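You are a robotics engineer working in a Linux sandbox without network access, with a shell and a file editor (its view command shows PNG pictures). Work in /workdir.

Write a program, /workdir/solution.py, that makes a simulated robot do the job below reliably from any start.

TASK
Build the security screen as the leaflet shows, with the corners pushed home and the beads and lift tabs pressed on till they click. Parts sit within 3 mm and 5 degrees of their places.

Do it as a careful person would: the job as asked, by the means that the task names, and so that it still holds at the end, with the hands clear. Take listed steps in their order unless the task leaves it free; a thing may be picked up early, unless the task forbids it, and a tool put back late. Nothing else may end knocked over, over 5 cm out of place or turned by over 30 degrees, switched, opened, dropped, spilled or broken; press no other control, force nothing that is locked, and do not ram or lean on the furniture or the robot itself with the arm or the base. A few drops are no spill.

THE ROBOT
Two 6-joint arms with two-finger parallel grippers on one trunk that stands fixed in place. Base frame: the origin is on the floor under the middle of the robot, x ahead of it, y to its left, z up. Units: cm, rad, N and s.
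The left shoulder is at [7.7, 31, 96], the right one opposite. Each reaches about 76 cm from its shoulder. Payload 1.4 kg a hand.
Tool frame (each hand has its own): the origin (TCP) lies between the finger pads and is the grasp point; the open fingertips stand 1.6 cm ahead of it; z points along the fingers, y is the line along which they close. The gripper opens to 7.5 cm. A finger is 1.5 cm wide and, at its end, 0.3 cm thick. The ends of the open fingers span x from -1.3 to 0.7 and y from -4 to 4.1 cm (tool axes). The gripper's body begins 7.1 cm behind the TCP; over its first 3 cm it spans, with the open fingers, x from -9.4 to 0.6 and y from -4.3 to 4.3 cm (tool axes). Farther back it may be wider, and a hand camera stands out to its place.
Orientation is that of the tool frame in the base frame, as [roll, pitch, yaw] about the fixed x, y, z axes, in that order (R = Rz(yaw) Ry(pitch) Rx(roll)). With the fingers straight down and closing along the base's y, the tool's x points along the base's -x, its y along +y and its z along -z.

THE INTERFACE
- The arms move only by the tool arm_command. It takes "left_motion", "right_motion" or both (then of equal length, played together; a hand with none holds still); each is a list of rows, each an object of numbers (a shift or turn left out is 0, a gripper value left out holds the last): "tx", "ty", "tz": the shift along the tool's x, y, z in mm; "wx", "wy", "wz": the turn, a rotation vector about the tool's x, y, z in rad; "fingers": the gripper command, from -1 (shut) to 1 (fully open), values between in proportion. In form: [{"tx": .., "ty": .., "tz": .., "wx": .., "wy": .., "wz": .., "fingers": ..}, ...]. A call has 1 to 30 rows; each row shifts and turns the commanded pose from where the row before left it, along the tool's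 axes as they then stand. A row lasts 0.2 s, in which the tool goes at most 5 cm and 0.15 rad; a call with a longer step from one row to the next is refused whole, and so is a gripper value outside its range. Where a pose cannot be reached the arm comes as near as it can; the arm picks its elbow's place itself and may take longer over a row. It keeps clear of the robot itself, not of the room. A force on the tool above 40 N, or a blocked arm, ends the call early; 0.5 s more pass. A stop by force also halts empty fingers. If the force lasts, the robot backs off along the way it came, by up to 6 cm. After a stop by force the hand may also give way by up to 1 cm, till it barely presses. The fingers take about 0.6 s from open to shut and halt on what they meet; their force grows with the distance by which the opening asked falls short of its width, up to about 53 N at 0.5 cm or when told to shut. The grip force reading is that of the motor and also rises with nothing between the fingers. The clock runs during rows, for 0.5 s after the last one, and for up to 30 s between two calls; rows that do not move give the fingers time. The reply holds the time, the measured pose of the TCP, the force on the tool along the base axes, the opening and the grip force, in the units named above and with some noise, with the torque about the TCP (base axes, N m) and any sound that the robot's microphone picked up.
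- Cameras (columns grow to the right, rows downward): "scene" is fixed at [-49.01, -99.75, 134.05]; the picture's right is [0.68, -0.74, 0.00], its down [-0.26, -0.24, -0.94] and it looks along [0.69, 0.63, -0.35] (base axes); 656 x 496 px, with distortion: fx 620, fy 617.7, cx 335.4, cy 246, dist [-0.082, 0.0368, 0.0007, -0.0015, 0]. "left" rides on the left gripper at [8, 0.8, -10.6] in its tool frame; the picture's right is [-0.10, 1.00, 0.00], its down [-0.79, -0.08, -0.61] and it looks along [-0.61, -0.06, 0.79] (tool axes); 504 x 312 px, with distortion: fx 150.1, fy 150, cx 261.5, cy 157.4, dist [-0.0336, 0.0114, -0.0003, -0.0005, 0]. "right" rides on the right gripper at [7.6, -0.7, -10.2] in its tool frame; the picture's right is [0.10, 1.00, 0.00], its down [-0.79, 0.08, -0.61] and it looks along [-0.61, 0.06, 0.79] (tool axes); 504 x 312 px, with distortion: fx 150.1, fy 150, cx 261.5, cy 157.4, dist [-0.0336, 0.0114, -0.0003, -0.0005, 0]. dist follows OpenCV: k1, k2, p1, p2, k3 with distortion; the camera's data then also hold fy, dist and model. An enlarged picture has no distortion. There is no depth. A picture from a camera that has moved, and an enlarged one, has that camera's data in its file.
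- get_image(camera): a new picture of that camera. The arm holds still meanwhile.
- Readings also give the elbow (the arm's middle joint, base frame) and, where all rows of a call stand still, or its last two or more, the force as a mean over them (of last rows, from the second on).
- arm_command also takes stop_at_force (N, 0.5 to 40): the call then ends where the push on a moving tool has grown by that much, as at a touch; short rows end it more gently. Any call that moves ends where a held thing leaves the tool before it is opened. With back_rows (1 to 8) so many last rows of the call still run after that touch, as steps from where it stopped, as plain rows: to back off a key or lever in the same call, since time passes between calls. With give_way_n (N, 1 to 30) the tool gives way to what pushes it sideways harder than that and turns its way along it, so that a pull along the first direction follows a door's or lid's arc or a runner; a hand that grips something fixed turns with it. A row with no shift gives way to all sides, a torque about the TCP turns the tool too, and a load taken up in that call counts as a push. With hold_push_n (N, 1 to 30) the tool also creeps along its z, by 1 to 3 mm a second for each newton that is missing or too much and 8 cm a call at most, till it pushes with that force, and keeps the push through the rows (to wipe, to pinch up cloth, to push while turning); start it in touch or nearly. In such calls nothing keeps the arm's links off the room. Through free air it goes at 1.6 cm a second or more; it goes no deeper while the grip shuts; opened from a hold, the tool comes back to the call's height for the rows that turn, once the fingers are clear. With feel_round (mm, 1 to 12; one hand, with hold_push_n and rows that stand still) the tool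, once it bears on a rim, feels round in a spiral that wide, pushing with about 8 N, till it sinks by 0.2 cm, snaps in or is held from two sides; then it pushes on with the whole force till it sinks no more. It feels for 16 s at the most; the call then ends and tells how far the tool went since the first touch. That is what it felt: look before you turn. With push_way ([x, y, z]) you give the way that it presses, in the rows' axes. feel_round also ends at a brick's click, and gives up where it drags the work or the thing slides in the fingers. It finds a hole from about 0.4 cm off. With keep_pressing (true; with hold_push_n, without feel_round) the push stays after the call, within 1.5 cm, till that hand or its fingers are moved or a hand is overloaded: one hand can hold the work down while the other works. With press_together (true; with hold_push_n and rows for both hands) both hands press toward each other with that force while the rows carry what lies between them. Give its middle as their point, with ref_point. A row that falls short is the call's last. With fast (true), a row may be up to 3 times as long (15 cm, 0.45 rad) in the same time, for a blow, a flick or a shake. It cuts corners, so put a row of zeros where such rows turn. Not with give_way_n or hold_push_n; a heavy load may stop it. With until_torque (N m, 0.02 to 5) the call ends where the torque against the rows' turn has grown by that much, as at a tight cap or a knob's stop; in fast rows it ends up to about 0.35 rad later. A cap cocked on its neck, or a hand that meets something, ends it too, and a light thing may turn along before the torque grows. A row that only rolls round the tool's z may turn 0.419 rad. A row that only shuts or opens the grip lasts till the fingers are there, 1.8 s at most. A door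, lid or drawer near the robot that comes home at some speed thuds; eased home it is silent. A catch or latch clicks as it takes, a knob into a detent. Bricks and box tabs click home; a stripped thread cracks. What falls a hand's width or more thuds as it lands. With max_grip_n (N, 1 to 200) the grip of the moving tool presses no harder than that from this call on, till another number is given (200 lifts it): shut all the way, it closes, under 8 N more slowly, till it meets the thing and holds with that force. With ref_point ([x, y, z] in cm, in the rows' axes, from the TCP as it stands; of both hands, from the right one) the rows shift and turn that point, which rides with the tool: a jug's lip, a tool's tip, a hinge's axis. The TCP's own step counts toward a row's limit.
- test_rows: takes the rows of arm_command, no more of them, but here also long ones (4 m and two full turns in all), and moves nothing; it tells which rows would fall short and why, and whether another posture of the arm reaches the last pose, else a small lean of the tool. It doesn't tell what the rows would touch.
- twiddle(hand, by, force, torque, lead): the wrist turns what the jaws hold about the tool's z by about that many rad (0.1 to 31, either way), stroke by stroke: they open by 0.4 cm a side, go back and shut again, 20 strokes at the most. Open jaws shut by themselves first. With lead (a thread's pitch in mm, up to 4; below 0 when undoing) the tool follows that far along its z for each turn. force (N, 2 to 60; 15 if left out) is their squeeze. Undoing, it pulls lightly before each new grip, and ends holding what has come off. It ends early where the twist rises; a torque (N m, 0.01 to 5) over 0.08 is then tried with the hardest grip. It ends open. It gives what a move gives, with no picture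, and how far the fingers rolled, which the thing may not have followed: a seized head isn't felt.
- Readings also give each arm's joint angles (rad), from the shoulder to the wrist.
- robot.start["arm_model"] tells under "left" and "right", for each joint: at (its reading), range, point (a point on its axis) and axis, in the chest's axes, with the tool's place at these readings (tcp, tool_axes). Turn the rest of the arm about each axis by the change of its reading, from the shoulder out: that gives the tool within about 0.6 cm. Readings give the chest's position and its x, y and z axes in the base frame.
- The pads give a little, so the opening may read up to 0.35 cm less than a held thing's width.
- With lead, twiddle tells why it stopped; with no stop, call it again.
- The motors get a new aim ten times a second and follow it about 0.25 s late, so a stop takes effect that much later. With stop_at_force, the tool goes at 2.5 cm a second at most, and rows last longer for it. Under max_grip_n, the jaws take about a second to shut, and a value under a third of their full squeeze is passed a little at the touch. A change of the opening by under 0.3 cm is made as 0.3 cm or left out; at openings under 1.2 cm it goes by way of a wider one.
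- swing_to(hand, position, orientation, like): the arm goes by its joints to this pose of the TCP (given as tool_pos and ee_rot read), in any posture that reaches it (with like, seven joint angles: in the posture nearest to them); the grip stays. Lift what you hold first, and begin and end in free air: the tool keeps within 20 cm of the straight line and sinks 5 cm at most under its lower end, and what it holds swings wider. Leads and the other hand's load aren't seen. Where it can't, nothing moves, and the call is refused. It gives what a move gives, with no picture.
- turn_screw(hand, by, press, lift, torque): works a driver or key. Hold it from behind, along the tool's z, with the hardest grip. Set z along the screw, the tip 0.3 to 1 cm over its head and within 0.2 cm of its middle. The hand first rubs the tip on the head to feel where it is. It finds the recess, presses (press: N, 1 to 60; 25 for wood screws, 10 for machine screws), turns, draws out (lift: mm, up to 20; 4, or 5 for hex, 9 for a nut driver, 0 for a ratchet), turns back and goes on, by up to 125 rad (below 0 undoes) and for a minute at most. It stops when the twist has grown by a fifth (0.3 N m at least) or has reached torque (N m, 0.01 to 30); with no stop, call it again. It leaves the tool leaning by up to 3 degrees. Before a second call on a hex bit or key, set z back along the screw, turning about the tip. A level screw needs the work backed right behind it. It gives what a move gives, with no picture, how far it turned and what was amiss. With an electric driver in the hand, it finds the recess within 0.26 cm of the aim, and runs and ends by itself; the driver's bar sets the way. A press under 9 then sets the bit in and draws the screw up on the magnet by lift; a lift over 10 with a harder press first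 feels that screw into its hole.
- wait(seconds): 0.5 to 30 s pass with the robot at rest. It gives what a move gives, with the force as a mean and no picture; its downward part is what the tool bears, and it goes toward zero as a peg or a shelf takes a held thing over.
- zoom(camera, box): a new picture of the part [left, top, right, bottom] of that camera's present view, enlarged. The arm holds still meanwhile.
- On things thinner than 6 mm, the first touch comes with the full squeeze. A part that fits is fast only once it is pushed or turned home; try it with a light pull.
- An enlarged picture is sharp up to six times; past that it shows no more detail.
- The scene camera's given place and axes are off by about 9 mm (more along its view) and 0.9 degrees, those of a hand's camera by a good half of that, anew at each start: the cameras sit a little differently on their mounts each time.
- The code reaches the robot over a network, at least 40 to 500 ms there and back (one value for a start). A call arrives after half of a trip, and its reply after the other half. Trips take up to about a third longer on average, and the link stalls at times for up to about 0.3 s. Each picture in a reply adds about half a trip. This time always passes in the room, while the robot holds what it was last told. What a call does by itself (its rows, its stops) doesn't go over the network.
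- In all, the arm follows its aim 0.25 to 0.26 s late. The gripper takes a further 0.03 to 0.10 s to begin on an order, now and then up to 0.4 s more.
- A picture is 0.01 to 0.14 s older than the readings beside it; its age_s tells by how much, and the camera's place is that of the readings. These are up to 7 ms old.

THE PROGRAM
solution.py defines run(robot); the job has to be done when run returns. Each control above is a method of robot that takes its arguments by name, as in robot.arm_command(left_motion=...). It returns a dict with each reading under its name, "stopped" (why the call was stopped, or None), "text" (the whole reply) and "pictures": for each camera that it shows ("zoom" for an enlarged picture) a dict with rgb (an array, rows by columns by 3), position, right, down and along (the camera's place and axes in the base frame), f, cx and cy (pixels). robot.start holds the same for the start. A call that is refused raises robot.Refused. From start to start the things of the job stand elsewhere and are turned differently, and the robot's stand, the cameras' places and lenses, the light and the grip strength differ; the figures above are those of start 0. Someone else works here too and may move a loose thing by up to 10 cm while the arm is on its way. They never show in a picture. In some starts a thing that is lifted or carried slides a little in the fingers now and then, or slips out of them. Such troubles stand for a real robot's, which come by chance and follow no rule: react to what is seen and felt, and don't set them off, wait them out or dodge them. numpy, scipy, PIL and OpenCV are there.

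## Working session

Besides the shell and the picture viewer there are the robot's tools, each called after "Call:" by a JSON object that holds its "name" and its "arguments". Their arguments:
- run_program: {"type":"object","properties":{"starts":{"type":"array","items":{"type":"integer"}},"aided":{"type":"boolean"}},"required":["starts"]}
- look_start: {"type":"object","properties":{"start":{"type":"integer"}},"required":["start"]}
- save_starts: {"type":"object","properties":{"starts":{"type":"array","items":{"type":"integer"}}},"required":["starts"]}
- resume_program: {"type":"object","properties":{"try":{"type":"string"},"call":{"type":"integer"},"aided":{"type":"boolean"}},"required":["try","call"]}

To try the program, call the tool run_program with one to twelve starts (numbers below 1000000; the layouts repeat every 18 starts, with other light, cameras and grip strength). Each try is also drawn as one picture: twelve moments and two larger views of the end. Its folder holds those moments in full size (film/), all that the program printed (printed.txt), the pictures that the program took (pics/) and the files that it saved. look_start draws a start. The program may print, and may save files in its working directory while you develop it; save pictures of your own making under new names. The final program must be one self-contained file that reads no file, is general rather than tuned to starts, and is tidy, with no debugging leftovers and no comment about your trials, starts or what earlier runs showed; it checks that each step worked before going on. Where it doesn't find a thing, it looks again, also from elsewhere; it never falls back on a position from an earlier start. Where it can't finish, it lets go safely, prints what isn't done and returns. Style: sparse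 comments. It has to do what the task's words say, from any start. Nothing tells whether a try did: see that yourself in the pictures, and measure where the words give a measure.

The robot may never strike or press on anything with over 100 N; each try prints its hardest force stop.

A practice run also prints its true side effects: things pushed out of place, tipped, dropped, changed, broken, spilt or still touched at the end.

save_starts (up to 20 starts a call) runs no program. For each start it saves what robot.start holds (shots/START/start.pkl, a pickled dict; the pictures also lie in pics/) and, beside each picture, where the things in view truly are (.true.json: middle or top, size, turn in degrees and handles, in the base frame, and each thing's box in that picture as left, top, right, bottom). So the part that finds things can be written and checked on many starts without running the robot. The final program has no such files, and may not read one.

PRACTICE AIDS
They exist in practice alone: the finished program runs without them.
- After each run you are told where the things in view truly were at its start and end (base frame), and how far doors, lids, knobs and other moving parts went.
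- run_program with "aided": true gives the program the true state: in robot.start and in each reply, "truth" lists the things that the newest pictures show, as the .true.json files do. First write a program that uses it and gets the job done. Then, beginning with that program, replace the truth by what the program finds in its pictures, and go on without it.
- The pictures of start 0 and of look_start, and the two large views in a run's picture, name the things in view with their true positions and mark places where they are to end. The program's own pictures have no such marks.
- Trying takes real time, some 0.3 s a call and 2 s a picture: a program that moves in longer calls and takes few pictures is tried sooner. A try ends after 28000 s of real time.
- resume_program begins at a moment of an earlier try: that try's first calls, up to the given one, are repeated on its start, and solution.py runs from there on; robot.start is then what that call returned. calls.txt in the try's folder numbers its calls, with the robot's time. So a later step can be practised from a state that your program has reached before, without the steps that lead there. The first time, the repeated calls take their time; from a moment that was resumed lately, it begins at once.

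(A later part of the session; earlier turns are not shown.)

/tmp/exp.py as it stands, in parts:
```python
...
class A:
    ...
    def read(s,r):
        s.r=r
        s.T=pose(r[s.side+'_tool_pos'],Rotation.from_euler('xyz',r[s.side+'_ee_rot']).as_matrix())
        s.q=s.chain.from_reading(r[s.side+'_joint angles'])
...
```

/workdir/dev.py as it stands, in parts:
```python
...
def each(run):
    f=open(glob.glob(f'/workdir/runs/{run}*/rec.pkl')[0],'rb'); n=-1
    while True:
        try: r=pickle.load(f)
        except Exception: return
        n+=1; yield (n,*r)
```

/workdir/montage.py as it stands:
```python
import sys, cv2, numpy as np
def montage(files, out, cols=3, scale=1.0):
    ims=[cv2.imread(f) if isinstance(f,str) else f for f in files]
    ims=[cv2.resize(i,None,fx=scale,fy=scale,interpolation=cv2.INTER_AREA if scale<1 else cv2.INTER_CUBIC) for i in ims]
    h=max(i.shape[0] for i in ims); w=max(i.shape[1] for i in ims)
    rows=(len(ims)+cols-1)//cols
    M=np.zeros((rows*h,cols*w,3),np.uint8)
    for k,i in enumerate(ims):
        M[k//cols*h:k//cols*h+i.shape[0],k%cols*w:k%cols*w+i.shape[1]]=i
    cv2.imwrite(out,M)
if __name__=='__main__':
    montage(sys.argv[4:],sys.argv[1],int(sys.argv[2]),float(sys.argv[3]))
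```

Call:
{"name": "run_program", "arguments": {"starts": [55,56,57,58,59,60,61,62,63,64,65,66], "aided": true}}

```text
start 55: the program ran to its end; ended at 1875 s after 1109 calls; force stops 0; side effects: ss bottom on the floor; picture: runs/029_start55/film.png
truly, at the start (base frame, cm): studded bottom rail middle [46.0, 5.9, 74.9], turned -83.0 degrees; plain top rail middle [62.2, 21.9, 74.7], turned 55.0 degrees; security mesh panel middle [49.6, -32.4, 82.9], turned 1.0 degrees; short screen rail middle [61.1, 37.7, 74.7], turned 12.0 degrees; short screen rail middle [52.9, 49.5, 74.7], turned 33.0 degrees; screen corner stake middle [46.8, 28.0, 74.7], turned -35.0 degrees; screen corner stake middle [33.0, 23.2, 74.7], turned 20.0 degrees; screen corner stake middle [46.0, 37.5, 74.7], turned -87.0 degrees; screen corner stake middle [37.8, 40.1, 74.7], turned -89.0 degrees; short clamping bead middle [52.9, -9.7, 74.6], turned 85.0 degrees; short clamping bead middle [66.5, -8.1, 74.6], turned 116.0 degrees; long clamping bead middle [63.9, -22.9, 74.6], turned -177.0 degrees; long clamping bead middle [44.7, -46.8, 74.6], turned 11.0 degrees; lift tab middle [33.7, 2.1, 74.8], turned -152.0 degrees; lift tab middle [43.2, -21.2, 74.8], turned -179.0 degrees; slotted mesh stand middle [49.6, -32.7, 75.6], turned -89.0 degrees
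truly, at the end (base frame, cm): studded bottom rail middle [-4.1, 78.6, 0.9], turned 1.0 degrees; plain top rail middle [62.2, 21.9, 74.7], turned 55.0 degrees; security mesh panel middle [49.6, -32.4, 82.9], turned 1.0 degrees; short screen rail middle [61.1, 37.7, 74.7], turned 12.0 degrees; short screen rail middle [52.9, 49.5, 74.7], turned 33.0 degrees; screen corner stake middle [46.8, 28.0, 74.7], turned -35.0 degrees; screen corner stake middle [33.0, 23.2, 74.7], turned 20.0 degrees; screen corner stake middle [46.0, 37.5, 74.7], turned -87.0 degrees; screen corner stake middle [37.8, 40.1, 74.7], turned -89.0 degrees; short clamping bead middle [52.9, -9.7, 74.6], turned 85.0 degrees; short clamping bead middle [66.5, -8.1, 74.6], turned 116.0 degrees; long clamping bead middle [63.9, -22.9, 74.6], turned -177.0 degrees; long clamping bead middle [44.7, -46.8, 74.6], turned 11.0 degrees; lift tab middle [33.7, 2.1, 74.8], turned -152.0 degrees; lift tab middle [43.2, -21.2, 74.8], turned -179.0 degrees
Taking stock, since the short bead can't be found.
Taking stock, since the short bead can't be found.
Taking stock, since the short bead can't be found.
Taking stock, since the short bead can't be found.
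Taking stock, since the short bead can't be found.
Taking stock, since the short bead can't be found.
Taking stock, since the short bead can't be found.
Taking stock, since the short bead can't be found.
Taking stock, since the studded rail is not where it was.
Taking stock, since the studded rail can't be found.
Not done: bottom rail, bottom left corner, bottom right corner, left rail, right rail, top rail, top left corner, top right corner, mesh, left bead, right bead, bottom bead, top bead, left tab, right tab

start 56: the program ran to its end; ended at 844 s after 874 calls; force stops 0; side effects: none; picture: runs/029_start56/film.png
truly, at the start (base frame, cm): studded bottom rail middle [40.6, 3.9, 74.9], turned -93.0 degrees; plain top rail middle [46.5, 14.6, 74.7], turned -87.0 degrees; security mesh panel middle [42.9, -38.7, 82.9], turned -1.0 degrees; short screen rail middle [63.3, 25.3, 74.7], turned 153.0 degrees; short screen rail middle [56.8, 8.2, 74.7], turned -75.0 degrees; screen corner stake middle [27.6, 2.0, 74.7], turned 25.0 degrees; screen corner stake middle [38.2, 28.9, 74.7], turned -174.0 degrees; screen corner stake middle [67.8, 35.7, 74.7], turned 166.0 degrees; screen corner stake middle [53.7, 44.3, 74.7], turned -127.0 degrees; short clamping bead middle [54.8, -2.6, 74.6], turned 176.0 degrees; short clamping bead middle [51.4, -21.0, 74.6], turned 9.0 degrees; long clamping bead middle [56.9, -32.4, 74.6], turned -2.0 degrees; long clamping bead middle [39.1, -12.2, 74.6], turned 170.0 degrees; lift tab middle [30.1, -18.6, 74.8], turned 44.0 degrees; lift tab middle [53.0, -13.5, 74.8], turned -47.0 degrees; slotted mesh stand middle [42.9, -39.0, 75.6], turned -91.0 degrees
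truly, at the end (base frame, cm): studded bottom rail middle [29.2, 30.5, 74.9], turned -87.0 degrees; plain top rail middle [48.8, 31.2, 74.7], turned 92.0 degrees; security mesh panel middle [42.9, -38.7, 82.9], turned -1.0 degrees; short screen rail middle [37.5, 43.3, 74.7], turned -177.0 degrees; short screen rail middle [38.7, 18.4, 74.7], turned 2.0 degrees; screen corner stake middle [30.9, 19.2, 74.7], turned 2.0 degrees; screen corner stake middle [47.4, 42.8, 74.7], turned -179.0 degrees; screen corner stake middle [48.1, 19.8, 74.7], turned 92.0 degrees; screen corner stake middle [29.7, 41.8, 74.7], turned -87.0 degrees; short clamping bead middle [54.8, -2.6, 74.6], turned 176.0 degrees; short clamping bead middle [51.4, -21.0, 74.6], turned 9.0 degrees; long clamping bead middle [56.9, -32.4, 74.6], turned -2.0 degrees; long clamping bead middle [39.1, -12.2, 74.6], turned 170.0 degrees; lift tab middle [30.1, -18.6, 74.8], turned 44.0 degrees; lift tab middle [53.0, -13.5, 74.8], turned -47.0 degrees; slotted mesh stand middle [42.9, -39.0, 75.6], turned -91.0 degrees
Taking stock, since the top does not go on.
Taking stock, since the fingers met something at the corner.
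Taking stock, since the fingers met something at the corner.
Taking stock, since the fingers met something at the corner.
Taking stock, since the fingers met something at the corner.
Taking stock, since the fingers met something at the corner.
Taking stock, since the fingers met something at the corner.
Taking stock, since the fingers met something at the corner.
Taking stock, since the fingers met something at the corner.
Not done: mesh, left bead, right bead, bottom bead, top bead, left tab, right tab

start 57: the program ran to its end; ended at 2264 s after 1689 calls; force stops 0; side effects: none; picture: runs/029_start57/film.png
truly, at the start (base frame, cm): studded bottom rail middle [52.6, 13.7, 74.9], turned -152.0 degrees; plain top rail middle [28.6, 5.3, 74.7], turned -81.0 degrees; security mesh panel middle [52.2, -36.4, 82.9], turned 3.0 degrees; short screen rail middle [39.2, 32.3, 74.7], turned -129.0 degrees; short screen rail middle [44.2, 57.1, 74.7], turned -3.0 degrees; screen corner stake middle [44.7, 45.6, 74.7], turned -115.0 degrees; screen corner stake middle [59.3, 25.7, 74.7], turned -123.0 degrees; screen corner stake middle [35.8, 48.7, 74.7], turned -28.0 degrees; screen corner stake middle [68.8, 32.0, 74.7], turned 56.0 degrees; short clamping bead middle [57.0, -1.7, 74.6], turned 143.0 degrees; short clamping bead middle [54.8, -15.9, 74.6], turned -177.0 degrees; long clamping bead middle [47.5, -12.0, 74.6], turned 176.0 degrees; long clamping bead middle [42.3, -23.9, 74.6], turned 17.0 degrees; lift tab middle [24.9, -16.3, 74.8], turned -128.0 degrees; lift tab middle [40.7, -5.1, 74.8], turned -14.0 degrees; slotted mesh stand middle [52.2, -36.6, 75.6], turned -87.0 degrees
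truly, at the end (base frame, cm): studded bottom rail middle [29.5, 35.9, 74.9], turned -90.0 degrees; plain top rail middle [47.4, 35.9, 74.7], turned 90.0 degrees; security mesh panel middle [38.6, 35.9, 74.4], turned 90.0 degrees; short screen rail middle [38.4, 23.5, 74.7], turned 0.0 degrees; short screen rail middle [38.5, 48.3, 74.7], turned 180.0 degrees; screen corner stake middle [30.6, 47.2, 74.7], turned -91.0 degrees; screen corner stake middle [30.5, 24.6, 74.7], turned 0.0 degrees; screen corner stake middle [46.3, 47.2, 74.7], turned -179.0 degrees; screen corner stake middle [46.2, 24.6, 74.7], turned 90.0 degrees; short clamping bead middle [38.5, 47.3, 75.0], turned 180.0 degrees; short clamping bead middle [38.4, 24.5, 75.1], turned -180.0 degrees; long clamping bead middle [30.5, 35.9, 75.1], turned -90.0 degrees; long clamping bead middle [46.4, 35.9, 75.1], turned 90.0 degrees; lift tab middle [28.8, 29.9, 76.4], turned 90.0 degrees; lift tab middle [28.9, 41.9, 76.4], turned -91.0 degrees
The screen is built.

start 58: the program ran to its end; ended at 1592 s after 1663 calls; force stops 0; side effects: none; picture: runs/029_start58/film.png
truly, at the start (base frame, cm): studded bottom rail middle [57.4, 5.3, 74.9], turned -80.0 degrees; plain top rail middle [42.3, 12.0, 74.7], turned 95.0 degrees; security mesh panel middle [45.6, -35.8, 82.9], turned -9.0 degrees; short screen rail middle [32.7, 13.4, 74.7], turned -120.0 degrees; short screen rail middle [65.2, 26.5, 74.7], turned -15.0 degrees; screen corner stake middle [28.3, 29.3, 74.7], turned -77.0 degrees; screen corner stake middle [63.7, 38.2, 74.7], turned -67.0 degrees; screen corner stake middle [40.3, 40.8, 74.7], turned -11.0 degrees; screen corner stake middle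 [48.5, 53.7, 74.7], turned 74.0 degrees; short clamping bead middle [57.0, -17.7, 74.6], turned -4.0 degrees; short clamping bead middle [33.7, -13.2, 74.6], turned 27.0 degrees; long clamping bead middle [42.9, -27.2, 74.6], turned -5.0 degrees; long clamping bead middle [26.6, -36.9, 74.6], turned 89.0 degrees; lift tab middle [30.5, -35.6, 74.8], turned 92.0 degrees; lift tab middle [45.1, -5.9, 74.8], turned -119.0 degrees; slotted mesh stand middle [45.6, -36.0, 75.6], turned -99.0 degrees
truly, at the end (base frame, cm): studded bottom rail middle [29.9, 31.1, 74.9], turned -89.0 degrees; plain top rail middle [47.8, 31.4, 74.7], turned 91.0 degrees; security mesh panel middle [38.8, 31.3, 74.4], turned 91.0 degrees; short screen rail middle [39.1, 18.8, 74.7], turned 2.0 degrees; short screen rail middle [38.6, 43.7, 74.7], turned -179.0 degrees; screen corner stake middle [46.4, 42.7, 74.7], turned -179.0 degrees; screen corner stake middle [46.9, 20.1, 74.7], turned 91.0 degrees; screen corner stake middle [30.8, 42.4, 74.7], turned -89.0 degrees; screen corner stake middle [31.2, 19.7, 74.7], turned 1.0 degrees; short clamping bead middle [39.1, 19.8, 75.1], turned -178.0 degrees; short clamping bead middle [38.6, 42.7, 75.1], turned -179.0 degrees; long clamping bead middle [30.9, 31.1, 75.1], turned -89.0 degrees; long clamping bead middle [46.8, 31.4, 75.1], turned 91.0 degrees; lift tab middle [29.4, 25.1, 76.4], turned 92.0 degrees; lift tab middle [29.2, 37.1, 76.4], turned -89.0 degrees; slotted mesh stand middle [45.6, -36.0, 75.6], turned -100.0 degrees
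The screen is built.

start 59: the program ran to its end; ended at 1549 s after 1667 calls; force stops 0; side effects: none; picture: runs/029_start59/film.png
truly, at the start (base frame, cm): studded bottom rail middle [49.3, 20.8, 74.9], turned -149.0 degrees; plain top rail middle [43.3, 35.1, 74.7], turned 1.0 degrees; security mesh panel middle [39.3, -30.1, 82.9], turned 13.0 degrees; short screen rail middle [55.9, 46.4, 74.7], turned 32.0 degrees; short screen rail middle [29.2, 23.3, 74.7], turned 93.0 degrees; screen corner stake middle [27.0, 42.1, 74.7], turned 157.0 degrees; screen corner stake middle [50.3, 62.3, 74.7], turned -31.0 degrees; screen corner stake middle [32.4, 58.7, 74.7], turned -128.0 degrees; screen corner stake middle [37.6, 46.7, 74.7], turned -137.0 degrees; short clamping bead middle [47.6, 3.3, 74.6], turned 132.0 degrees; short clamping bead middle [26.0, -6.4, 74.6], turned -92.0 degrees; long clamping bead middle [63.3, -15.8, 74.6], turned 3.0 degrees; long clamping bead middle [39.9, -13.0, 74.6], turned 19.0 degrees; lift tab middle [32.8, -4.8, 74.8], turned -115.0 degrees; lift tab middle [28.2, 7.4, 74.8], turned 110.0 degrees; slotted mesh stand middle [39.4, -30.3, 75.6], turned -77.0 degrees
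truly, at the end (base frame, cm): studded bottom rail middle [30.0, 41.0, 74.9], turned -88.0 degrees; plain top rail middle [47.9, 41.7, 74.7], turned 92.0 degrees; security mesh panel middle [39.0, 41.3, 74.4], turned 92.0 degrees; short screen rail middle [38.5, 53.7, 74.7], turned -178.0 degrees; short screen rail middle [39.4, 28.9, 74.7], turned 2.0 degrees; screen corner stake middle [47.2, 30.4, 74.7], turned 92.0 degrees; screen corner stake middle [31.5, 29.7, 74.7], turned 3.0 degrees; screen corner stake middle [30.7, 52.3, 74.7], turned -88.0 degrees; screen corner stake middle [46.3, 52.9, 74.7], turned -178.0 degrees; short clamping bead middle [38.6, 52.7, 75.1], turned -178.0 degrees; short clamping bead middle [39.3, 29.9, 75.1], turned 2.0 degrees; long clamping bead middle [31.0, 41.0, 75.1], turned 92.0 degrees; long clamping bead middle [46.9, 41.7, 75.1], turned -88.0 degrees; lift tab middle [29.6, 34.9, 76.4], turned 92.0 degrees; lift tab middle [29.2, 46.9, 76.4], turned 92.0 degrees; slotted mesh stand middle [39.3, -30.2, 75.6], turned -77.0 degrees
The screen is built.

start 60: the program ran to its end; ended at 1017 s after 1100 calls; force stops 0; side effects: none; picture: runs/029_start60/film.png
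truly, at the start (base frame, cm): studded bottom rail middle [54.5, -22.0, 74.9], turned 178.0 degrees; plain top rail middle [62.2, -7.1, 74.7], turned -77.0 degrees; security mesh panel middle [56.6, -49.3, 82.9], turned 12.0 degrees; short screen rail middle [63.0, 33.1, 74.7], turned -17.0 degrees; short screen rail middle [59.1, 17.5, 74.7], turned -133.0 degrees; screen corner stake middle [48.0, -12.5, 74.7], turned -15.0 degrees; screen corner stake middle [28.3, 15.5, 74.7], turned 116.0 degrees; screen corner stake middle [43.0, -1.9, 74.7], turned -142.0 degrees; screen corner stake middle [40.6, 11.2, 74.7], turned 175.0 degrees; short clamping bead middle [48.1, -28.5, 74.6], turned 4.0 degrees; short clamping bead middle [30.8, -28.2, 74.6], turned -129.0 degrees; long clamping bead middle [53.3, -33.9, 74.6], turned -2.0 degrees; long clamping bead middle [57.4, -41.2, 74.6], turned -9.0 degrees; lift tab middle [34.8, 5.3, 74.8], turned -88.0 degrees; lift tab middle [37.5, -44.5, 74.8], turned 43.0 degrees; slotted mesh stand middle [56.7, -49.5, 75.6], turned -78.0 degrees
truly, at the end (base frame, cm): studded bottom rail middle [29.5, 20.7, 74.9], turned -93.0 degrees; plain top rail middle [49.4, 19.6, 74.7], turned 87.0 degrees; security mesh panel middle [56.6, -49.3, 82.9], turned 12.0 degrees; short screen rail middle [37.6, 8.0, 74.7], turned -3.0 degrees; short screen rail middle [39.0, 32.6, 74.7], turned 177.0 degrees; screen corner stake middle [47.6, 8.4, 74.7], turned 88.0 degrees; screen corner stake middle [48.9, 31.3, 74.7], turned 175.0 degrees; screen corner stake middle [29.9, 9.4, 74.7], turned -3.0 degrees; screen corner stake middle [31.2, 32.0, 74.7], turned -93.0 degrees; short clamping bead middle [48.1, -28.5, 74.6],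 turned 4.0 degrees; short clamping bead middle [30.8, -28.2, 74.6], turned -129.0 degrees; long clamping bead middle [53.3, -33.9, 74.6], turned -2.0 degrees; long clamping bead middle [57.4, -41.2, 74.6], turned -9.0 degrees; lift tab middle [26.3, -5.4, 74.8], turned -70.0 degrees; lift tab middle [37.5, -44.5, 74.8], turned 43.0 degrees
Taking stock, since the left arm was stopped.
Taking stock, since the top rail could not be gripped where it lay.
Taking stock, since the top does not go on.
Taking stock, since the fingers met something at the corner.
Taking stock, since the fingers met something at the corner.
Taking stock, since the fingers met something at the corner.
Taking stock, since the fingers met something at the corner.
Taking stock, since the fingers met something at the corner.
Taking stock, since the fingers met something at the corner.
enough

start 61: the program ran to its end; ended at 1969 s after 1763 calls; force stops 0; side effects: none; picture: runs/029_start61/film.png
truly, at the start (base frame, cm): studded bottom rail middle [66.3, 10.6, 74.9], turned 80.0 degrees; plain top rail middle [49.6, 34.8, 74.7], turned -123.0 degrees; security mesh panel middle [53.0, -39.9, 82.9], turned -3.0 degrees; short screen rail middle [34.3, 19.9, 74.7], turned 94.0 degrees; short screen rail middle [67.9, 32.9, 74.7], turned -97.0 degrees; screen corner stake middle [33.8, 3.4, 74.7], turned -115.0 degrees; screen corner stake middle [50.5, 50.7, 74.7], turned 138.0 degrees; screen corner stake middle [52.1, 11.4, 74.7], turned -162.0 degrees; screen corner stake middle [34.5, 38.5, 74.7], turned 132.0 degrees; short clamping bead middle [52.3, 1.1, 74.6], turned -148.0 degrees; short clamping bead middle [33.5, -22.7, 74.6], turned 84.0 degrees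; long clamping bead middle [56.1, -10.5, 74.6], turned 160.0 degrees; long clamping bead middle [54.0, -33.1, 74.6], turned 4.0 degrees; lift tab middle [64.2, -27.6, 74.8], turned 137.0 degrees; lift tab middle [52.8, -49.4, 74.8], turned -153.0 degrees; slotted mesh stand middle [53.0, -40.1, 75.6], turned -93.0 degrees
truly, at the end (base frame, cm): studded bottom rail middle [30.8, 30.9, 74.9], turned -88.0 degrees; plain top rail middle [48.5, 31.4, 74.7], turned 92.0 degrees; security mesh panel middle [39.6, 31.2, 74.4], turned 91.0 degrees; short screen rail middle [40.0, 18.6, 74.7], turned 1.0 degrees; short screen rail middle [39.3, 43.6, 74.7], turned -179.0 degrees; screen corner stake middle [47.8, 20.0, 74.7], turned 92.0 degrees; screen corner stake middle [31.6, 42.4, 74.7], turned -88.0 degrees; screen corner stake middle [32.2, 19.5, 74.7], turned 1.0 degrees; screen corner stake middle [47.2, 42.7, 74.7], turned -179.0 degrees; short clamping bead middle [39.4, 42.6, 75.1], turned 1.0 degrees; short clamping bead middle [40.0, 19.6, 75.1], turned -179.0 degrees; long clamping bead middle [31.8, 30.9, 75.1], turned -88.0 degrees; long clamping bead middle [47.5, 31.4, 75.1], turned 91.0 degrees; lift tab middle [30.0, 36.9, 76.4], turned -89.0 degrees; lift tab middle [30.4, 24.9, 76.4], turned -87.0 degrees
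Taking stock, since the studded rail could not be gripped where it lay.
Taking stock, since the short rail could not be gripped where it lay.
Taking stock, since the short rail could not be gripped where it lay.
The screen is built.

start 62: the program ran to its end; ended at 1802 s after 1744 calls; force stops 0; side effects: none; picture: runs/029_start62/film.png
truly, at the start (base frame, cm): studded bottom rail middle [35.8, -1.2, 74.9], turned 93.0 degrees; plain top rail middle [63.0, -13.7, 74.7], turned -71.0 degrees; security mesh panel middle [50.3, -47.8, 82.9], turned -2.0 degrees; short screen rail middle [63.3, 16.2, 74.7], turned 107.0 degrees; short screen rail middle [42.6, 38.9, 74.7], turned 108.0 degrees; screen corner stake middle [45.3, 9.8, 74.7], turned 47.0 degrees; screen corner stake middle [52.4, -8.8, 74.7], turned 61.0 degrees; screen corner stake middle [53.6, 38.8, 74.7], turned -96.0 degrees; screen corner stake middle [37.8, 19.8, 74.7], turned 102.0 degrees; short clamping bead middle [38.6, -26.6, 74.6], turned -22.0 degrees; short clamping bead middle [56.7, -33.2, 74.6], turned 13.0 degrees; long clamping bead middle [45.4, -60.9, 74.6], turned -145.0 degrees; long clamping bead middle [58.5, -39.3, 74.6], turned -1.0 degrees; lift tab middle [33.0, -18.0, 74.8], turned 10.0 degrees; lift tab middle [44.3, -34.1, 74.8], turned -56.0 degrees; slotted mesh stand middle [50.2, -48.0, 75.6], turned -92.0 degrees
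truly, at the end (base frame, cm): studded bottom rail middle [32.2, 22.2, 74.9], turned -90.0 degrees; plain top rail middle [50.1, 22.3, 74.7], turned 91.0 degrees; security mesh panel middle [41.1, 22.2, 74.4], turned 91.0 degrees; short screen rail middle [41.3, 9.8, 74.7], turned 1.0 degrees; short screen rail middle [41.1, 34.6, 74.7], turned -179.0 degrees; screen corner stake middle [33.4, 10.8, 74.7], turned 1.0 degrees; screen corner stake middle [49.1, 11.0, 74.7], turned 91.0 degrees; screen corner stake middle [33.2, 33.5, 74.7], turned -90.0 degrees; screen corner stake middle [48.9, 33.6, 74.7], turned -179.0 degrees; short clamping bead middle [41.1, 33.6, 75.1], turned 1.0 degrees; short clamping bead middle [41.3, 10.8, 75.1], turned 0.0 degrees; long clamping bead middle [33.2, 22.2, 75.1], turned -90.0 degrees; long clamping bead middle [49.1, 22.3, 75.1], turned -89.0 degrees; lift tab middle [31.5, 28.2, 76.4], turned -89.0 degrees; lift tab middle [31.6, 16.2, 76.4], turned 91.0 degrees; slotted mesh stand middle [50.2, -47.9, 75.6], turned -93.0 degrees
Taking stock, since the corner is not where it was.
Taking stock, since the top rail could not be gripped where it lay.
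Taking stock, since no free way for the left arm.
The screen is built.

start 63: the program ran to its end; ended at 1920 s after 1872 calls; force stops 0; side effects: none; picture: runs/029_start63/film.png
truly, at the start (base frame, cm): studded bottom rail middle [47.2, 22.9, 74.9], turned 69.0 degrees; plain top rail middle [61.0, 4.7, 74.7], turned -105.0 degrees; security mesh panel middle [51.5, -31.6, 82.9], turned 25.0 degrees; short screen rail middle [37.6, 57.8, 74.7], turned 89.0 degrees; short screen rail middle [48.5, 51.9, 74.7], turned 129.0 degrees; screen corner stake middle [29.3, 56.2, 74.7], turned -41.0 degrees; screen corner stake middle [66.5, 35.3, 74.7], turned -83.0 degrees; screen corner stake middle [52.5, 38.7, 74.7], turned 68.0 degrees; screen corner stake middle [34.7, 35.0, 74.7], turned -25.0 degrees; short clamping bead middle [44.1, 1.2, 74.6], turned 48.0 degrees; short clamping bead middle [54.3, -13.4, 74.6], turned 10.0 degrees; long clamping bead middle [48.0, -17.5, 74.6], turned 0.0 degrees; long clamping bead middle [49.7, -23.8, 74.6], turned 178.0 degrees; lift tab middle [25.7, -4.4, 74.8], turned 136.0 degrees; lift tab middle [28.7, 13.6, 74.8], turned 138.0 degrees; slotted mesh stand middle [51.6, -31.8, 75.6], turned -65.0 degrees
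truly, at the end (base frame, cm): studded bottom rail middle [29.3, 40.6, 74.9], turned -90.0 degrees; plain top rail middle [47.2, 40.6, 74.7], turned 90.0 degrees; security mesh panel middle [38.3, 40.7, 74.4], turned 90.0 degrees; short screen rail middle [38.3, 28.3, 74.7], turned 0.0 degrees; short screen rail middle [38.2, 53.0, 74.7], turned -180.0 degrees; screen corner stake middle [46.0, 51.9, 74.7], turned -180.0 degrees; screen corner stake middle [46.1, 29.3, 74.7], turned 90.0 degrees; screen corner stake middle [30.4, 51.9, 74.7], turned -90.0 degrees; screen corner stake middle [30.4, 29.3, 74.7], turned 0.0 degrees; short clamping bead middle [38.2, 52.0, 75.0], turned 0.0 degrees; short clamping bead middle [38.3, 29.3, 75.1], turned 0.0 degrees; long clamping bead middle [30.3, 40.6, 75.1], turned 90.0 degrees; long clamping bead middle [46.2, 40.6, 75.1], turned -90.0 degrees; lift tab middle [28.7, 34.6, 76.4], turned -90.0 degrees; lift tab middle [28.7, 46.6, 76.4], turned 90.0 degrees
Taking stock, since the studded rail is not where it was.
The screen is built.

start 64: the program ran to its end; ended at 1476 s after 1436 calls; force stops 0; side effects: none; picture: runs/029_start64/film.png
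truly, at the start (base frame, cm): studded bottom rail middle [59.7, 2.2, 74.9], turned 176.0 degrees; plain top rail middle [57.3, 18.0, 74.7], turned 31.0 degrees; security mesh panel middle [43.5, -46.8, 82.9], turned 31.0 degrees; short screen rail middle [64.1, 29.2, 74.7], turned -172.0 degrees; short screen rail middle [58.4, 39.6, 74.7], turned -3.0 degrees; screen corner stake middle [32.8, -4.6, 74.7], turned 99.0 degrees; screen corner stake middle [38.3, 19.8, 74.7], turned -105.0 degrees; screen corner stake middle [36.4, 8.8, 74.7], turned 33.0 degrees; screen corner stake middle [36.6, 46.0, 74.7], turned 109.0 degrees; short clamping bead middle [46.5, -27.9, 74.6], turned -180.0 degrees; short clamping bead middle [63.1, -8.9, 74.6], turned -142.0 degrees; long clamping bead middle [69.3, -31.3, 74.6], turned 13.0 degrees; long clamping bead middle [49.3, -37.6, 74.6], turned -4.0 degrees; lift tab middle [32.6, -16.6, 74.8], turned 12.0 degrees; lift tab middle [39.9, -17.3, 74.8], turned -111.0 degrees; slotted mesh stand middle [43.6, -47.0, 75.6], turned -59.0 degrees
truly, at the end (base frame, cm): studded bottom rail middle [32.1, 25.6, 74.9], turned -90.0 degrees; plain top rail middle [50.0, 25.7, 74.7], turned 91.0 degrees; security mesh panel middle [41.1, 25.6, 74.4], turned 91.0 degrees; short screen rail middle [41.2, 13.2, 74.7], turned 0.0 degrees; short screen rail middle [41.0, 38.1, 74.7], turned -180.0 degrees; screen corner stake middle [49.0, 14.3, 74.7], turned 90.0 degrees; screen corner stake middle [48.8, 37.0, 74.7], turned 180.0 degrees; screen corner stake middle [33.3, 14.2, 74.7], turned 1.0 degrees; screen corner stake middle [33.1, 36.9, 74.7], turned -90.0 degrees; short clamping bead middle [41.2, 14.2, 75.1], turned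 0.0 degrees; short clamping bead middle [41.0, 37.1, 75.1], turned -180.0 degrees; long clamping bead middle [33.1, 25.6, 75.1], turned -89.0 degrees; long clamping bead middle [49.0, 25.7, 75.1], turned -89.0 degrees; lift tab middle [31.4, 31.6, 76.4], turned -90.0 degrees; lift tab middle [31.5, 19.6, 76.4], turned -89.0 degrees; slotted mesh stand middle [43.5, -46.7, 75.6], turned -60.0 degrees
Taking stock, since the fingers missed the studded rail.
The screen is built.

start 65: the program ran to its end; ended at 3036 s after 2281 calls; force stops 0; side effects: none; picture: runs/029_start65/film.png
truly, at the start (base frame, cm): studded bottom rail middle [44.1, 14.7, 74.9], turned -89.0 degrees; plain top rail middle [57.5, -4.5, 74.7], turned 89.0 degrees; security mesh panel middle [45.3, -37.3, 82.9], turned 2.0 degrees; short screen rail middle [59.8, 33.9, 74.7], turned -14.0 degrees; short screen rail middle [64.2, 47.6, 74.7], turned -40.0 degrees; screen corner stake middle [36.1, 21.8, 74.7], turned 100.0 degrees; screen corner stake middle [33.9, 12.9, 74.7], turned -92.0 degrees; screen corner stake middle [41.8, 35.8, 74.7], turned 137.0 degrees; screen corner stake middle [51.5, 50.3, 74.7], turned 102.0 degrees; short clamping bead middle [44.6, -18.3, 74.6], turned 9.0 degrees; short clamping bead middle [48.9, -48.3, 74.6], turned -177.0 degrees; long clamping bead middle [51.7, -26.3, 74.6], turned 8.0 degrees; long clamping bead middle [47.2, -30.9, 74.6], turned 0.0 degrees; lift tab middle [52.1, 9.7, 74.8], turned 85.0 degrees; lift tab middle [37.5, -12.1, 74.8], turned -126.0 degrees; slotted mesh stand middle [45.3, -37.5, 75.6], turned -88.0 degrees
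truly, at the end (base frame, cm): studded bottom rail middle [32.4, 30.3, 74.9], turned -90.0 degrees; plain top rail middle [50.3, 30.2, 74.7], turned 90.0 degrees; security mesh panel middle [41.3, 30.1, 74.4], turned 90.0 degrees; short screen rail middle [41.5, 42.6, 74.7], turned 179.0 degrees; short screen rail middle [41.3, 17.9, 74.7], turned 0.0 degrees; screen corner stake middle [49.3, 41.5, 74.7], turned 180.0 degrees; screen corner stake middle [33.5, 19.0, 74.7], turned 0.0 degrees; screen corner stake middle [33.6, 41.6, 74.7], turned -92.0 degrees; screen corner stake middle [49.1, 18.9, 74.7], turned 89.0 degrees; short clamping bead middle [41.5, 41.6, 75.1], turned 0.0 degrees; short clamping bead middle [41.3, 18.9, 75.1], turned 0.0 degrees; long clamping bead middle [33.4, 30.3, 75.1], turned 90.0 degrees; long clamping bead middle [49.3, 30.2, 75.1], turned 90.0 degrees; lift tab middle [31.9, 36.3, 76.4], turned 89.0 degrees; lift tab middle [31.8, 24.3, 76.4], turned 91.0 degrees; slotted mesh stand middle [45.3, -37.5, 75.6], turned -88.0 degrees
The screen is built.

start 66: the program ran to its end; ended at 2159 s after 2404 calls; force stops 0; side effects: none; picture: runs/029_start66/film.png
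truly, at the start (base frame, cm): studded bottom rail middle [42.3, 3.9, 74.9], turned 90.0 degrees; plain top rail middle [54.6, 23.2, 74.7], turned 50.0 degrees; security mesh panel middle [40.6, -34.3, 82.9], turned 15.0 degrees; short screen rail middle [37.6, 24.2, 74.7], turned -104.0 degrees; short screen rail middle [61.8, 39.0, 74.7], turned -17.0 degrees; screen corner stake middle [28.6, 12.0, 74.7], turned 108.0 degrees; screen corner stake middle [28.6, 40.1, 74.7], turned 96.0 degrees; screen corner stake middle [34.4, 55.4, 74.7], turned -130.0 degrees; screen corner stake middle [44.1, 42.7, 74.7], turned 113.0 degrees; short clamping bead middle [43.7, -12.2, 74.6], turned -2.0 degrees; short clamping bead middle [59.8, 6.4, 74.6], turned -153.0 degrees; long clamping bead middle [53.7, -19.0, 74.6], turned -168.0 degrees; long clamping bead middle [47.8, -24.7, 74.6], turned 1.0 degrees; lift tab middle [32.1, -18.2, 74.8], turned 161.0 degrees; lift tab middle [32.9, -8.0, 74.8], turned -143.0 degrees; slotted mesh stand middle [40.7, -34.5, 75.6], turned -75.0 degrees
truly, at the end (base frame, cm): studded bottom rail middle [32.5, 35.8, 74.9], turned -90.0 degrees; plain top rail middle [50.4, 35.7, 74.7], turned 90.0 degrees; security mesh panel middle [41.5, 35.6, 74.4], turned 90.0 degrees; short screen rail middle [41.3, 23.3, 74.7], turned 0.0 degrees; short screen rail middle [41.5, 48.1, 74.7], turned 180.0 degrees; screen corner stake middle [49.3, 24.4, 74.7], turned 89.0 degrees; screen corner stake middle [49.3, 47.0, 74.7], turned -180.0 degrees; screen corner stake middle [33.6, 47.1, 74.7], turned -90.0 degrees; screen corner stake middle [33.5, 24.4, 74.7], turned -1.0 degrees; short clamping bead middle [41.3, 24.3, 75.1], turned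 0.0 degrees; short clamping bead middle [41.4, 47.1, 75.1], turned 180.0 degrees; long clamping bead middle [33.5, 35.8, 75.1], turned 90.0 degrees; long clamping bead middle [46.9, 35.8, 75.0], turned -93.0 degrees; lift tab middle [32.1, -18.2, 74.8], turned 161.0 degrees; lift tab middle [32.9, -8.0, 74.8], turned -143.0 degrees; leaflet middle [82.1, 13.0, 87.3], turned -92.0 degrees
Taking stock, since the mesh does not drop into the frame.
Taking stock, since the fingers missed the black bead.
Taking stock, since the fingers missed the black bead.
Taking stock, since the fingers missed the black bead.
Taking stock, since the fingers missed the black bead.
enough
```

```bash
cd /workdir; for s in 55 56 57 58 59 60 61 62 63 64 65 66; do echo -n "$s: "; tools/steps 029_start$s | sed -E 's/ the / /g; s/could not be gripped where it lay/RAKE/g; s/fingers met something at/MET/g' | cut -c1-330; done
```

```text
55: 0@975 <F@1003 0 studded rail is not where it was> [1109 1875] END cpu 149 
56: 0@91 1@143 2@201 3@263 4@338 5@442 6@465 7@531 8@631 <F@753 8 top does not go on> 6@763 <F@770 6 MET corner> 6@778 <F@784 6 MET corner> 6@792 <F@799 6 MET corner> 6@807 <F@814 6 MET corner> 6@822 <F@828 6 MET corner> 6@836 <F@842 6 MET corner> 6@850 <F@857 6 MET corner> 6@865 <F@871 6 MET corner> [874 844] END cpu 61 
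57: 0@93 1@167 2@228 3@302 4@384 5@482 6@510 7@582 8@646 9@736 10@743 11@837 9@872 13@1073 14@1208 15@1292 16@1343 17@1424 18@1501 9@1621 [1689 2264] END cpu 98 
58: 0@96 1@182 2@244 3@309 4@412 5@544 6@567 7@628 8@719 9@819 10@826 11@926 9@964 13@971 14@1182 15@1264 16@1349 17@1427 18@1504 9@1569 [1663 1592] END cpu 90 
59: 0@95 1@226 2@282 3@366 4@458 5@550 6@579 7@647 8@713 9@795 10@923 11@1023 9@1103 13@1251 14@1302 15@1353 16@1433 17@1490 18@1593 9@1657 [1667 1549] END cpu 99 
60: 0@100 1@184 2@251 3@373 <F@385 3 left arm was stopped> 3@395 4@466 5@536 <F@547 5 top rail RAKE> 5@557 6@617 7@681 8@787 <F@1005 8 top does not go on> 6@1012 <F@1018 6 MET corner> 6@1027 <F@1033 6 MET corner> 6@1043 <F@1049 6 MET corner> 6@1058 <F@1064 6 MET corner> 6@1072 <F@1078 6 MET corner> 6@1086 <F@1092 6 MET corner> 
61: 0@97 <F@163 0 studded rail RAKE> 0@172 1@231 2@291 3@365 <F@399 3 short rail RAKE> 3@410 <F@419 3 short rail RAKE> 3@430 4@496 5@565 6@590 7@680 8@743 9@859 10@866 11@949 9@988 13@1061 14@1118 15@1269 16@1318 17@1516 18@1621 9@1692 [1763 1969] END cpu 108 
62: 0@96 1@153 <F@158 1 corner is not where it was> 1@165 2@223 3@289 4@349 5@455 <F@463 5 top rail RAKE> 5@484 <F@529 5 no free way for left arm> 5@548 6@574 7@633 8@701 9@783 10@790 11@875 9@914 13@1040 14@1221 15@1295 16@1372 17@1454 18@1514 9@1582 [1744 1802] END cpu 107 
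63: 0@116 <F@174 0 studded rail is not where it was> 0@179 1@202 2@291 3@363 4@425 5@485 6@546 7@605 8@707 9@815 10@822 11@907 9@985 13@1112 14@1374 15@1448 16@1501 17@1582 18@1648 9@1725 [1872 1920] END cpu 112 
64: 0@92 <F@132 0 fingers missed studded rail> 0@133 1@186 2@245 3@314 4@404 5@516 6@540 7@603 8@667 9@758 10@765 11@852 9@894 13@955 14@1031 15@1110 16@1194 17@1282 18@1354 9@1427 [1436 1476] END cpu 81 
65: 0@98 1@148 2@204 3@267 4@398 5@470 6@531 7@594 8@680 9@763 10@770 11@876 9@1173 13@1258 14@1509 15@1764 16@1850 17@1934 18@2026 9@2096 [2281 3036] END cpu 127 
66: 0@94 1@153 2@212 3@302 4@392 5@484 6@511 7@579 8@638 9@713 10@720 11@818 <F@1193 11 mesh does not drop into frame> 11@1200 9@1399 13@1616 14@1763 15@1887 16@1966 <F@2087 16 fingers missed black bead> 9@2095 9@2101 16@2107 <F@2161 16 fingers missed black bead> 9@2169 9@2175 16@2264 <F@2318 16 fingers missed black bead> 9@2327 9@2
```

```bash
cd /workdir && sed -n 120,280p src/k_build.py
```

```text
    def fit_corner(self, seat):
        joint = seat, SEATS[seat].anchor
        way = joint_axes(*joint)[:3, 0]
        free_tang = X_AXIS if SEATS[seat].place[:3, 1] @ way > 0.5 else Y_AXIS
        self.join(seat, joint[1], way, joint, lambda corner: corner_grips(corner, free_tang), 0.13)

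    def fit_side(self, seat):
        places = -SEATS[seat].place[1, 0] * np.array([2, 0, 4])
        self.join(seat, "bottom rail", -Y_AXIS, (SEATS[seat].anchor, seat),
                  lambda rail: [g for rank, x in enumerate(places) for g in rail_grips(rail, x, 0.3 * rank)], 0.6)

    def join(self, seat, onto, way, joint, grips_on, within):
        """Makes one joint; once the part is joined at its other end too, square_up sees to it."""

        def grips(part):
            """Those with the camera over the joint are better."""
            return [Grip(g.rel, g.width, g.cost - (SEATS[seat].place @ g.rel)[:3, 0] @ way) for g in grips_on(part)]

        for _ in range(4):
            if seat not in self.parts:
                self.line_up(seat, onto, way, grips)
            elif self.engaged(joint) and (self.play(*joint)[0] < within or all(self.engaged(j) for j in JOINTS if seat in j)):
                return
            else:
                self.seize(self.parts[seat], grips(self.parts[seat]))
            self.slide_on(seat, [onto], way, [joint])
        raise Failed("the %s does not go home" % seat)

    def fit_top(self):
        """Swings the side rails until their mouths are as far apart as the tangs, and slides the top on."""
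        hand, joints = self.world.left, joints_across("top rail")
        if all(self.engaged(joint) for joint in joints):
            return
        for _ in range(4):
            self.view_frame()
            if (max(self.play(corner, "top rail")[0] for corner, _ in joints) > 0.25
                    or not all(self.engaged(joint) for joint in JOINTS if joint not in joints)):
                raise Failed("a joint has come open")
            spread = self.play(*joints[1])[1] - self.play(*joints[0])[1] - 0.05
            if abs(spread) < 0.17 or any(self.engaged(joint) for joint in joints):
                break
            turns = {"left rail": -spread / (SHORT - 1), "right rail": spread / (SHORT - 1)}
            seat = min(turns, key=lambda s: abs(yaw_of(inv(self.screen()) @ self.screen(s)) + turns[s]))
            rail, mouth = self.parts[seat], SEATS[seat].place[1, 0]
            self.seize(rail, rail_grips(rail, 4.5 * mouth))
            pivot = pose(-mouth * (SHORT / 2 - 1) * X_AXIS)
            hand.settle(rail.T @ pivot @ flat(0, 0, turns[seat].clip(-0.03, 0.03)) @ inv(rail.rel @ pivot), 0.04, 4)
            self.release(hand)
        self.push_in("top rail")
        if not all(self.engaged(joint) for joint in joints):
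            raise Failed("the top does not go on")

    def seize(self, part, grips):
        """Grips a part of the frame where it lies."""
        grip = self.best_way(part, self.world.left, grips, [part.T], list(self.parts.values()))[1]
        if not grip:
            raise Failed("the %s can't be gripped where it lies" % part.name)
        self.pick(self.world.left, part, grip, 0)

    def push_in(self, seat):
        """Pushes a rail, with its two corners, squarely towards the opposite one until that gives way too."""
        hand, rail, joints = self.world.left, self.parts[seat], joints_across(seat)
        way, bead = SEATS[seat].place[:3, 1], self.parts.get(seat.replace("rail", "bead"))
        rail.riders = [self.parts[corner] for corner, _ in joints]
        self.seize(rail, grips_at(rail, (0, 0.58, 0), Y_AXIS, TUBE + 1.15, 0.65) if bead
                   else grips_at(rail, (0, 0, 0), Y_AXIS, TUBE, 0.65 if "mesh" in self.parts else 0.45))
        plays = np.array([self.play(*joint) for joint in joints])
        if plays[:, 0].min() > TANG + 0.1 and abs(plays[:, 1].mean()) > 0.2:
            # Dragged along the table, the rail would leave a corner behind.
            goal = shifted(hand.T, plays[:, 1].mean() * np.cross(UP, rail.T[:3, 1]))
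            for T in (raised(hand.T, 0.7), raised(goal, 0.7), goal):
                hand.line(T, 0.4)
            hand.settle(goal, 0.08, 3)
        self.vantage(self.world.right, self.outline(CORNERS))
        beyond = max(self.play(*joint)[0] for joint in joints_across(OPPOSITE[seat]))
        beyond += 0.15 + abs(self.skew()) * all(self.engaged(joint) for joint in joints)
        self.slide_on(seat, [other for _, other in joints], way, joints, beyond)

    def square_up(self):
        if self.world.right.held or "mesh" in self.parts and not self.done("mesh"):
            return
        for _ in range(7):
            self.view_frame()
            if not all(self.engaged(joint) for joint in JOINTS):
                raise Failed("a joint has come open")
            gaps = {seat: max(self.play(*joint)[0] for joint in joints_across(seat)) for seat in SIDES}
            if max(gaps.values()) < 0.1 and abs(self.skew()) < 0.13:
                return
            homeward = (inv(self.screen()) @ self.site)[:3, 3].clip(-2, 2)
            self.push_in(max(SIDES, key=lambda s: max(gaps[s], 0.7 * gaps[OPPOSITE[s]], 0.08)
                             + 0.01 * SEATS[s].place[:3, 1] @ homeward))
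        raise Failed("the frame does not close")

    def line_up(self, seat, onto, way, grips_on):
        """Sets a part down a run-up short of its seat, and grips it anew so that it lies flat."""
        hand = self.world.left

        def at(gap):
            return self.screen(onto) @ shifted(SEATS[seat].place, -gap * way)

        area = np.vstack([apply(at(gap), SHAPES[SEATS[seat].part].dots) for gap in (0, RUN_UP)])
        part = self.spare(seat, area)
        self.clear(area, [part, *self.parts.values()])
        self.take(part, [at(RUN_UP)], hands=[hand], grips=self.usable(hand, grips_on(part), at(0), [part]))
        self.unsettle(0.15, 0.015)
        self.bring(hand, at(RUN_UP), others=[self.parts[SEATS[seat].anchor]])
        self.lower(hand, at(RUN_UP))
        self.release(hand)
        self.parts[seat] = part
        self.seize(part, grips_on(part))

    def slide_on(self, seat, onto, way, joints, beyond=0.0):
        """Slides the held part home along the table, watching how the loose parts ahead of it give way."""
        world, hand, part = self.world, self.world.left, self.parts[seat]
        watched = [self.parts[s] for s in joints[0]] if len(joints) == 1 else [part]
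        trim, start = between(hand.reading_for(hand.T), hand.command), hand.T
        gaps, moved, waits, wiggle = np.array([self.play(*joint)[0] for joint in joints]), 0.0, 0, 0
        allowed, extra = gaps.max() + 1.5, beyond
        for step in range(30):
            self.unsettle(0.05 + 0.35 * abs(moved) * (gaps.min() < TANG + 0.5), 0.008)
            world.loosen(part.group, 0.04, 0.004)
            if len(joints) > 1:
                world.look(world.right, self.outline(CORNERS), self.outline(CORNERS[1::2]), wide=step == 0)
            spots = np.vstack([around((self.screen(joint[0]) @ joint_axes(*joint))[:3, 3], 6) for joint in joints])
            self.inspect(hand, watched, spots, wide=step == 0)
            plays = np.array([self.play(*joint) for joint in joints])
            last_gaps, gaps, (gap, offset) = gaps, plays[:, 0], plays[:, :2].mean(0)
            beyond -= moved * (last_gaps.max() < 0.15)
            if gaps.max() < (0.1 if last_gaps.max() < 0.15 and step else 0.035) and beyond <= 0:
                break
            screen = nudged(self.screen(onto[0]), between(self.screen(onto[0]), self.screen(onto[-1])) / 2)
            ahead = screen[:3, :3] @ way
            if between(start, hand.T)[:3] @ ahead + gaps.max() > allowed + extra * (gaps.max() < TANG - 0.4):
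                break
            side = np.cross(UP, ahead)
            miss = between(hand.T, screen @ SEATS[seat].place @ inv(part.rel))
            free = np.clip(gap - 0.7, 0, 1)
            miss[:3] = miss[2] * UP + (free * offset + (1 - free) * (len(joints) == 1) * miss[:3] @ side) * side
            stride = 0.3 if gap > TANG - 0.5 else np.clip(gap + 0.08 + beyond / 2, 0.15, 0.6)
            if gaps.min() > TANG + 0.45 or gaps.min() > TANG - 0.15 and abs(offset) > 0.25:
                stride = gaps.min() - TANG - 0.25
            elif gaps.min() > TANG and abs(offset) > 0.07 and waits < 4:
                stride, waits = 0, waits + 1
            stuck = moved > 0.08 and gap < TANG + 0.2 and ((last_gaps - gaps < 0.4 * moved) & (gaps > 0.1)).any()
            wiggle = (-np.sign(wiggle) or 1) * stuck * (len(joints) == 1 or gap > 1)
            last, aim = hand.T, nudged(hand.T, miss + np.r_[stride * ahead + 0.08 * wiggle * side, np.zeros(3)])
            aim = nudged(aim, np.r_[np.zeros(3), 0.012 * wiggle * (len(joints) == 1) * UP])
            hand.ramp(nudged(hand.reading_for(aim), trim), 0.25)
            lag = between(hand.T, aim)
            lag[2] = max(lag[2], -0.04 * (hand.push[2] + 1.5))
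            trim = np.clip(trim + 0.6 * lag, -TRIM, TRIM)
            moved = between(last, hand.T)[:3] @ ahead
        hand.line(hand.T)
        self.unsettle(0.2, 0.015)
        self.release(hand, others=[b for b in watched if b is not part])
```

```bash
cd /workdir && tools/lg 029_start55 40 215 "identify|forget" 130 | head -32; tools/lg 029_start55 975 1004 "pick|put|relay|agree|FAILED|reply" 150; python3 - <<'E'
exec(open('dev.py').read())
for n,name,k,r in each('029_start55'):
    if 980<n<1004 and 'left_tool_pos' in r:
        t=r.get('truth')
        if isinstance(t,dict): t=t.get('things')
        print(n,r['time_s'],len(k.get('left_motion',[])),r['left_tool_pos'],r['left_width'],r['left_grasp_force'],[ (x['centre'],x['yaw'],x['tilt']) for x in (t or []) if 'studded' in x['name']], [l for l in r['text'].splitlines() if 'sound' in l or 'stop' in l])
E
```

```text
[40 46] identify ['top rail'] [44.88 5.97] -> [<studded rail [45.7 5.9]>]
[44 52] identify ['fence'] [40.06 7.14] -> []
[48 59] identify ['tab'] [42.72 -21.17] -> [<tab [42.9 -21.4]>]
[53 66] identify ['fence'] [40.06 6.98] -> []
[54 66] identify ['tab'] [33.76 2.08] -> [<tab [33.5 2.1]>]
[63 86] identify ['fence', 'stand'] [50.2 -34.88] -> [<stand [49.5 -32.5]>,<mesh [49.6 -32.4]>]
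[68 92] identify ['brown bead'] [63.62 -23.13] -> [<brown bead [63.9 -23. ]>]
[69 92] identify ['black bead'] [44.05 -46.72] -> [<black bead [44.6 -46.8]>]
[76 101] identify ['black bead', 'short bead'] [52.13 -10.83] -> []
[80 107] identify ['black bead', 'short bead'] [52.15 -12.15] -> []
[85 115] identify ['black bead', 'short bead'] [52.23 -9.92] -> []
[86 115] identify ['black bead', 'short bead'] [65.53 -8.07] -> []
[90 121] identify ['black bead', 'short bead'] [52.14 -9.82] -> [<short bead [52.6 -9.6]>]
[94 126] identify ['black bead', 'short bead'] [65.23 -7.88] -> []
[171 272] identify ['black bead', 'short bead'] [65.8 -8.98] -> []
[975 1616] reply: None ['taken']
[975 1616] relay <studded rail [45.9 6.1]> [[left,[grip(w2.0 c4.6 at [10.3 0. 2. ] tilt 41),grip(w2.0 c6.1 at [10.3 0. 2.2] tilt 41)]]] ..
[975 1616] pick left <studded rail [45.9 6.1]> grip(w2.0 c0.0 at [0. 0. 2.] tilt 0)
[980 1625] agree studded rail 0.76 23
[990 1636] put left T([-4.9 77. 74. ] yaw -6)
[995 1646] agree studded rail 0.69 21
[998 1650] reply: None ['heard: thud']
[1003 1654] agree studded rail 0.29 14
[1003 1654] agree studded rail 0.34 14
[1003 1654] agree studded rail 0.34 14
[1003 1654] agree studded rail 0.34 14
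[1003 1654] FAILED 0 the studded rail is not where it was
981 1626.6 2 [45.66, 6.15, 78.21] 3.47 0.0 [([46.0, 5.9, 74.9], -83.0, 0)] []
982 1628.2 3 [45.5, 5.94, 76.22] 3.47 0.1 [([46.0, 5.9, 74.9], -83.0, 0)] []
983 1629.1 1 [45.51, 6.3, 76.13] 3.47 0.2 [([46.0, 5.9, 74.9], -83.0, 0)] []
984 1630.0 1 [45.67, 6.01, 76.29] 3.47 0.0 [([46.0, 5.9, 74.9], -83.0, 0)] []
985 1631.0 1 [45.72, 6.06, 76.29] 3.47 0.1 [([46.0, 5.9, 74.9], -83.0, 0)] []
986 1631.9 1 [45.53, 6.03, 76.2] 3.47 0.0 [([46.0, 5.9, 74.9], -83.0, 0)] []
987 1633.1 1 [45.48, 6.12, 76.17] 1.95 52.8 [([45.9, 5.9, 75.0], -83.0, 0)] []
988 1634.1 1 [45.47, 6.1, 76.14] 1.95 53.4 [([45.9, 5.9, 75.0], -83.0, 0)] []
990 1636.2 4 [45.43, 6.16, 79.59] 1.95 53.0 [([45.9, 6.0, 78.3], -83.0, 0)] []
991 1643.0 30 [4.51, 76.57, 78.85] 1.95 53.1 [([4.4, 78.0, 76.9], -11.0, 2)] []
992 1644.3 3 [-4.32, 75.57, 78.88] 1.95 52.4 [([-4.5, 77.1, 76.9], -5.0, 2)] []
993 1645.6 0 [-4.29, 75.56, 78.91] 1.95 53.0 [([-4.5, 77.1, 76.9], -5.0, 2)] []
996 1647.5 2 [-4.15, 75.58, 77.28] 1.95 52.7 [([-4.6, 77.0, 75.4], -5.0, 2)] []
997 1648.8 2 [-4.5, 75.53, 75.77] 1.95 52.7 [([-4.9, 77.0, 73.8], -5.0, 2)] []
998 1649.9 1 [-4.7, 75.49, 75.68] 3.35 0.0 [([-4.1, 78.6, 1.0], 1.0, 0)] []
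999 1651.4 4 [-4.61, 75.64, 79.21] 3.35 0.0 [([-4.1, 78.6, 0.9], 1.0, 0)] []
1000 1652.7 0 [-4.57, 75.62, 79.16] 3.35 0.0 [([-4.1, 78.6, 0.9], 1.0, 0)] []
1001 1653.9 0 [-4.57, 75.62, 79.17] 3.35 0.0 [([-4.1, 78.6, 0.9], 1.0, 0)] []
```

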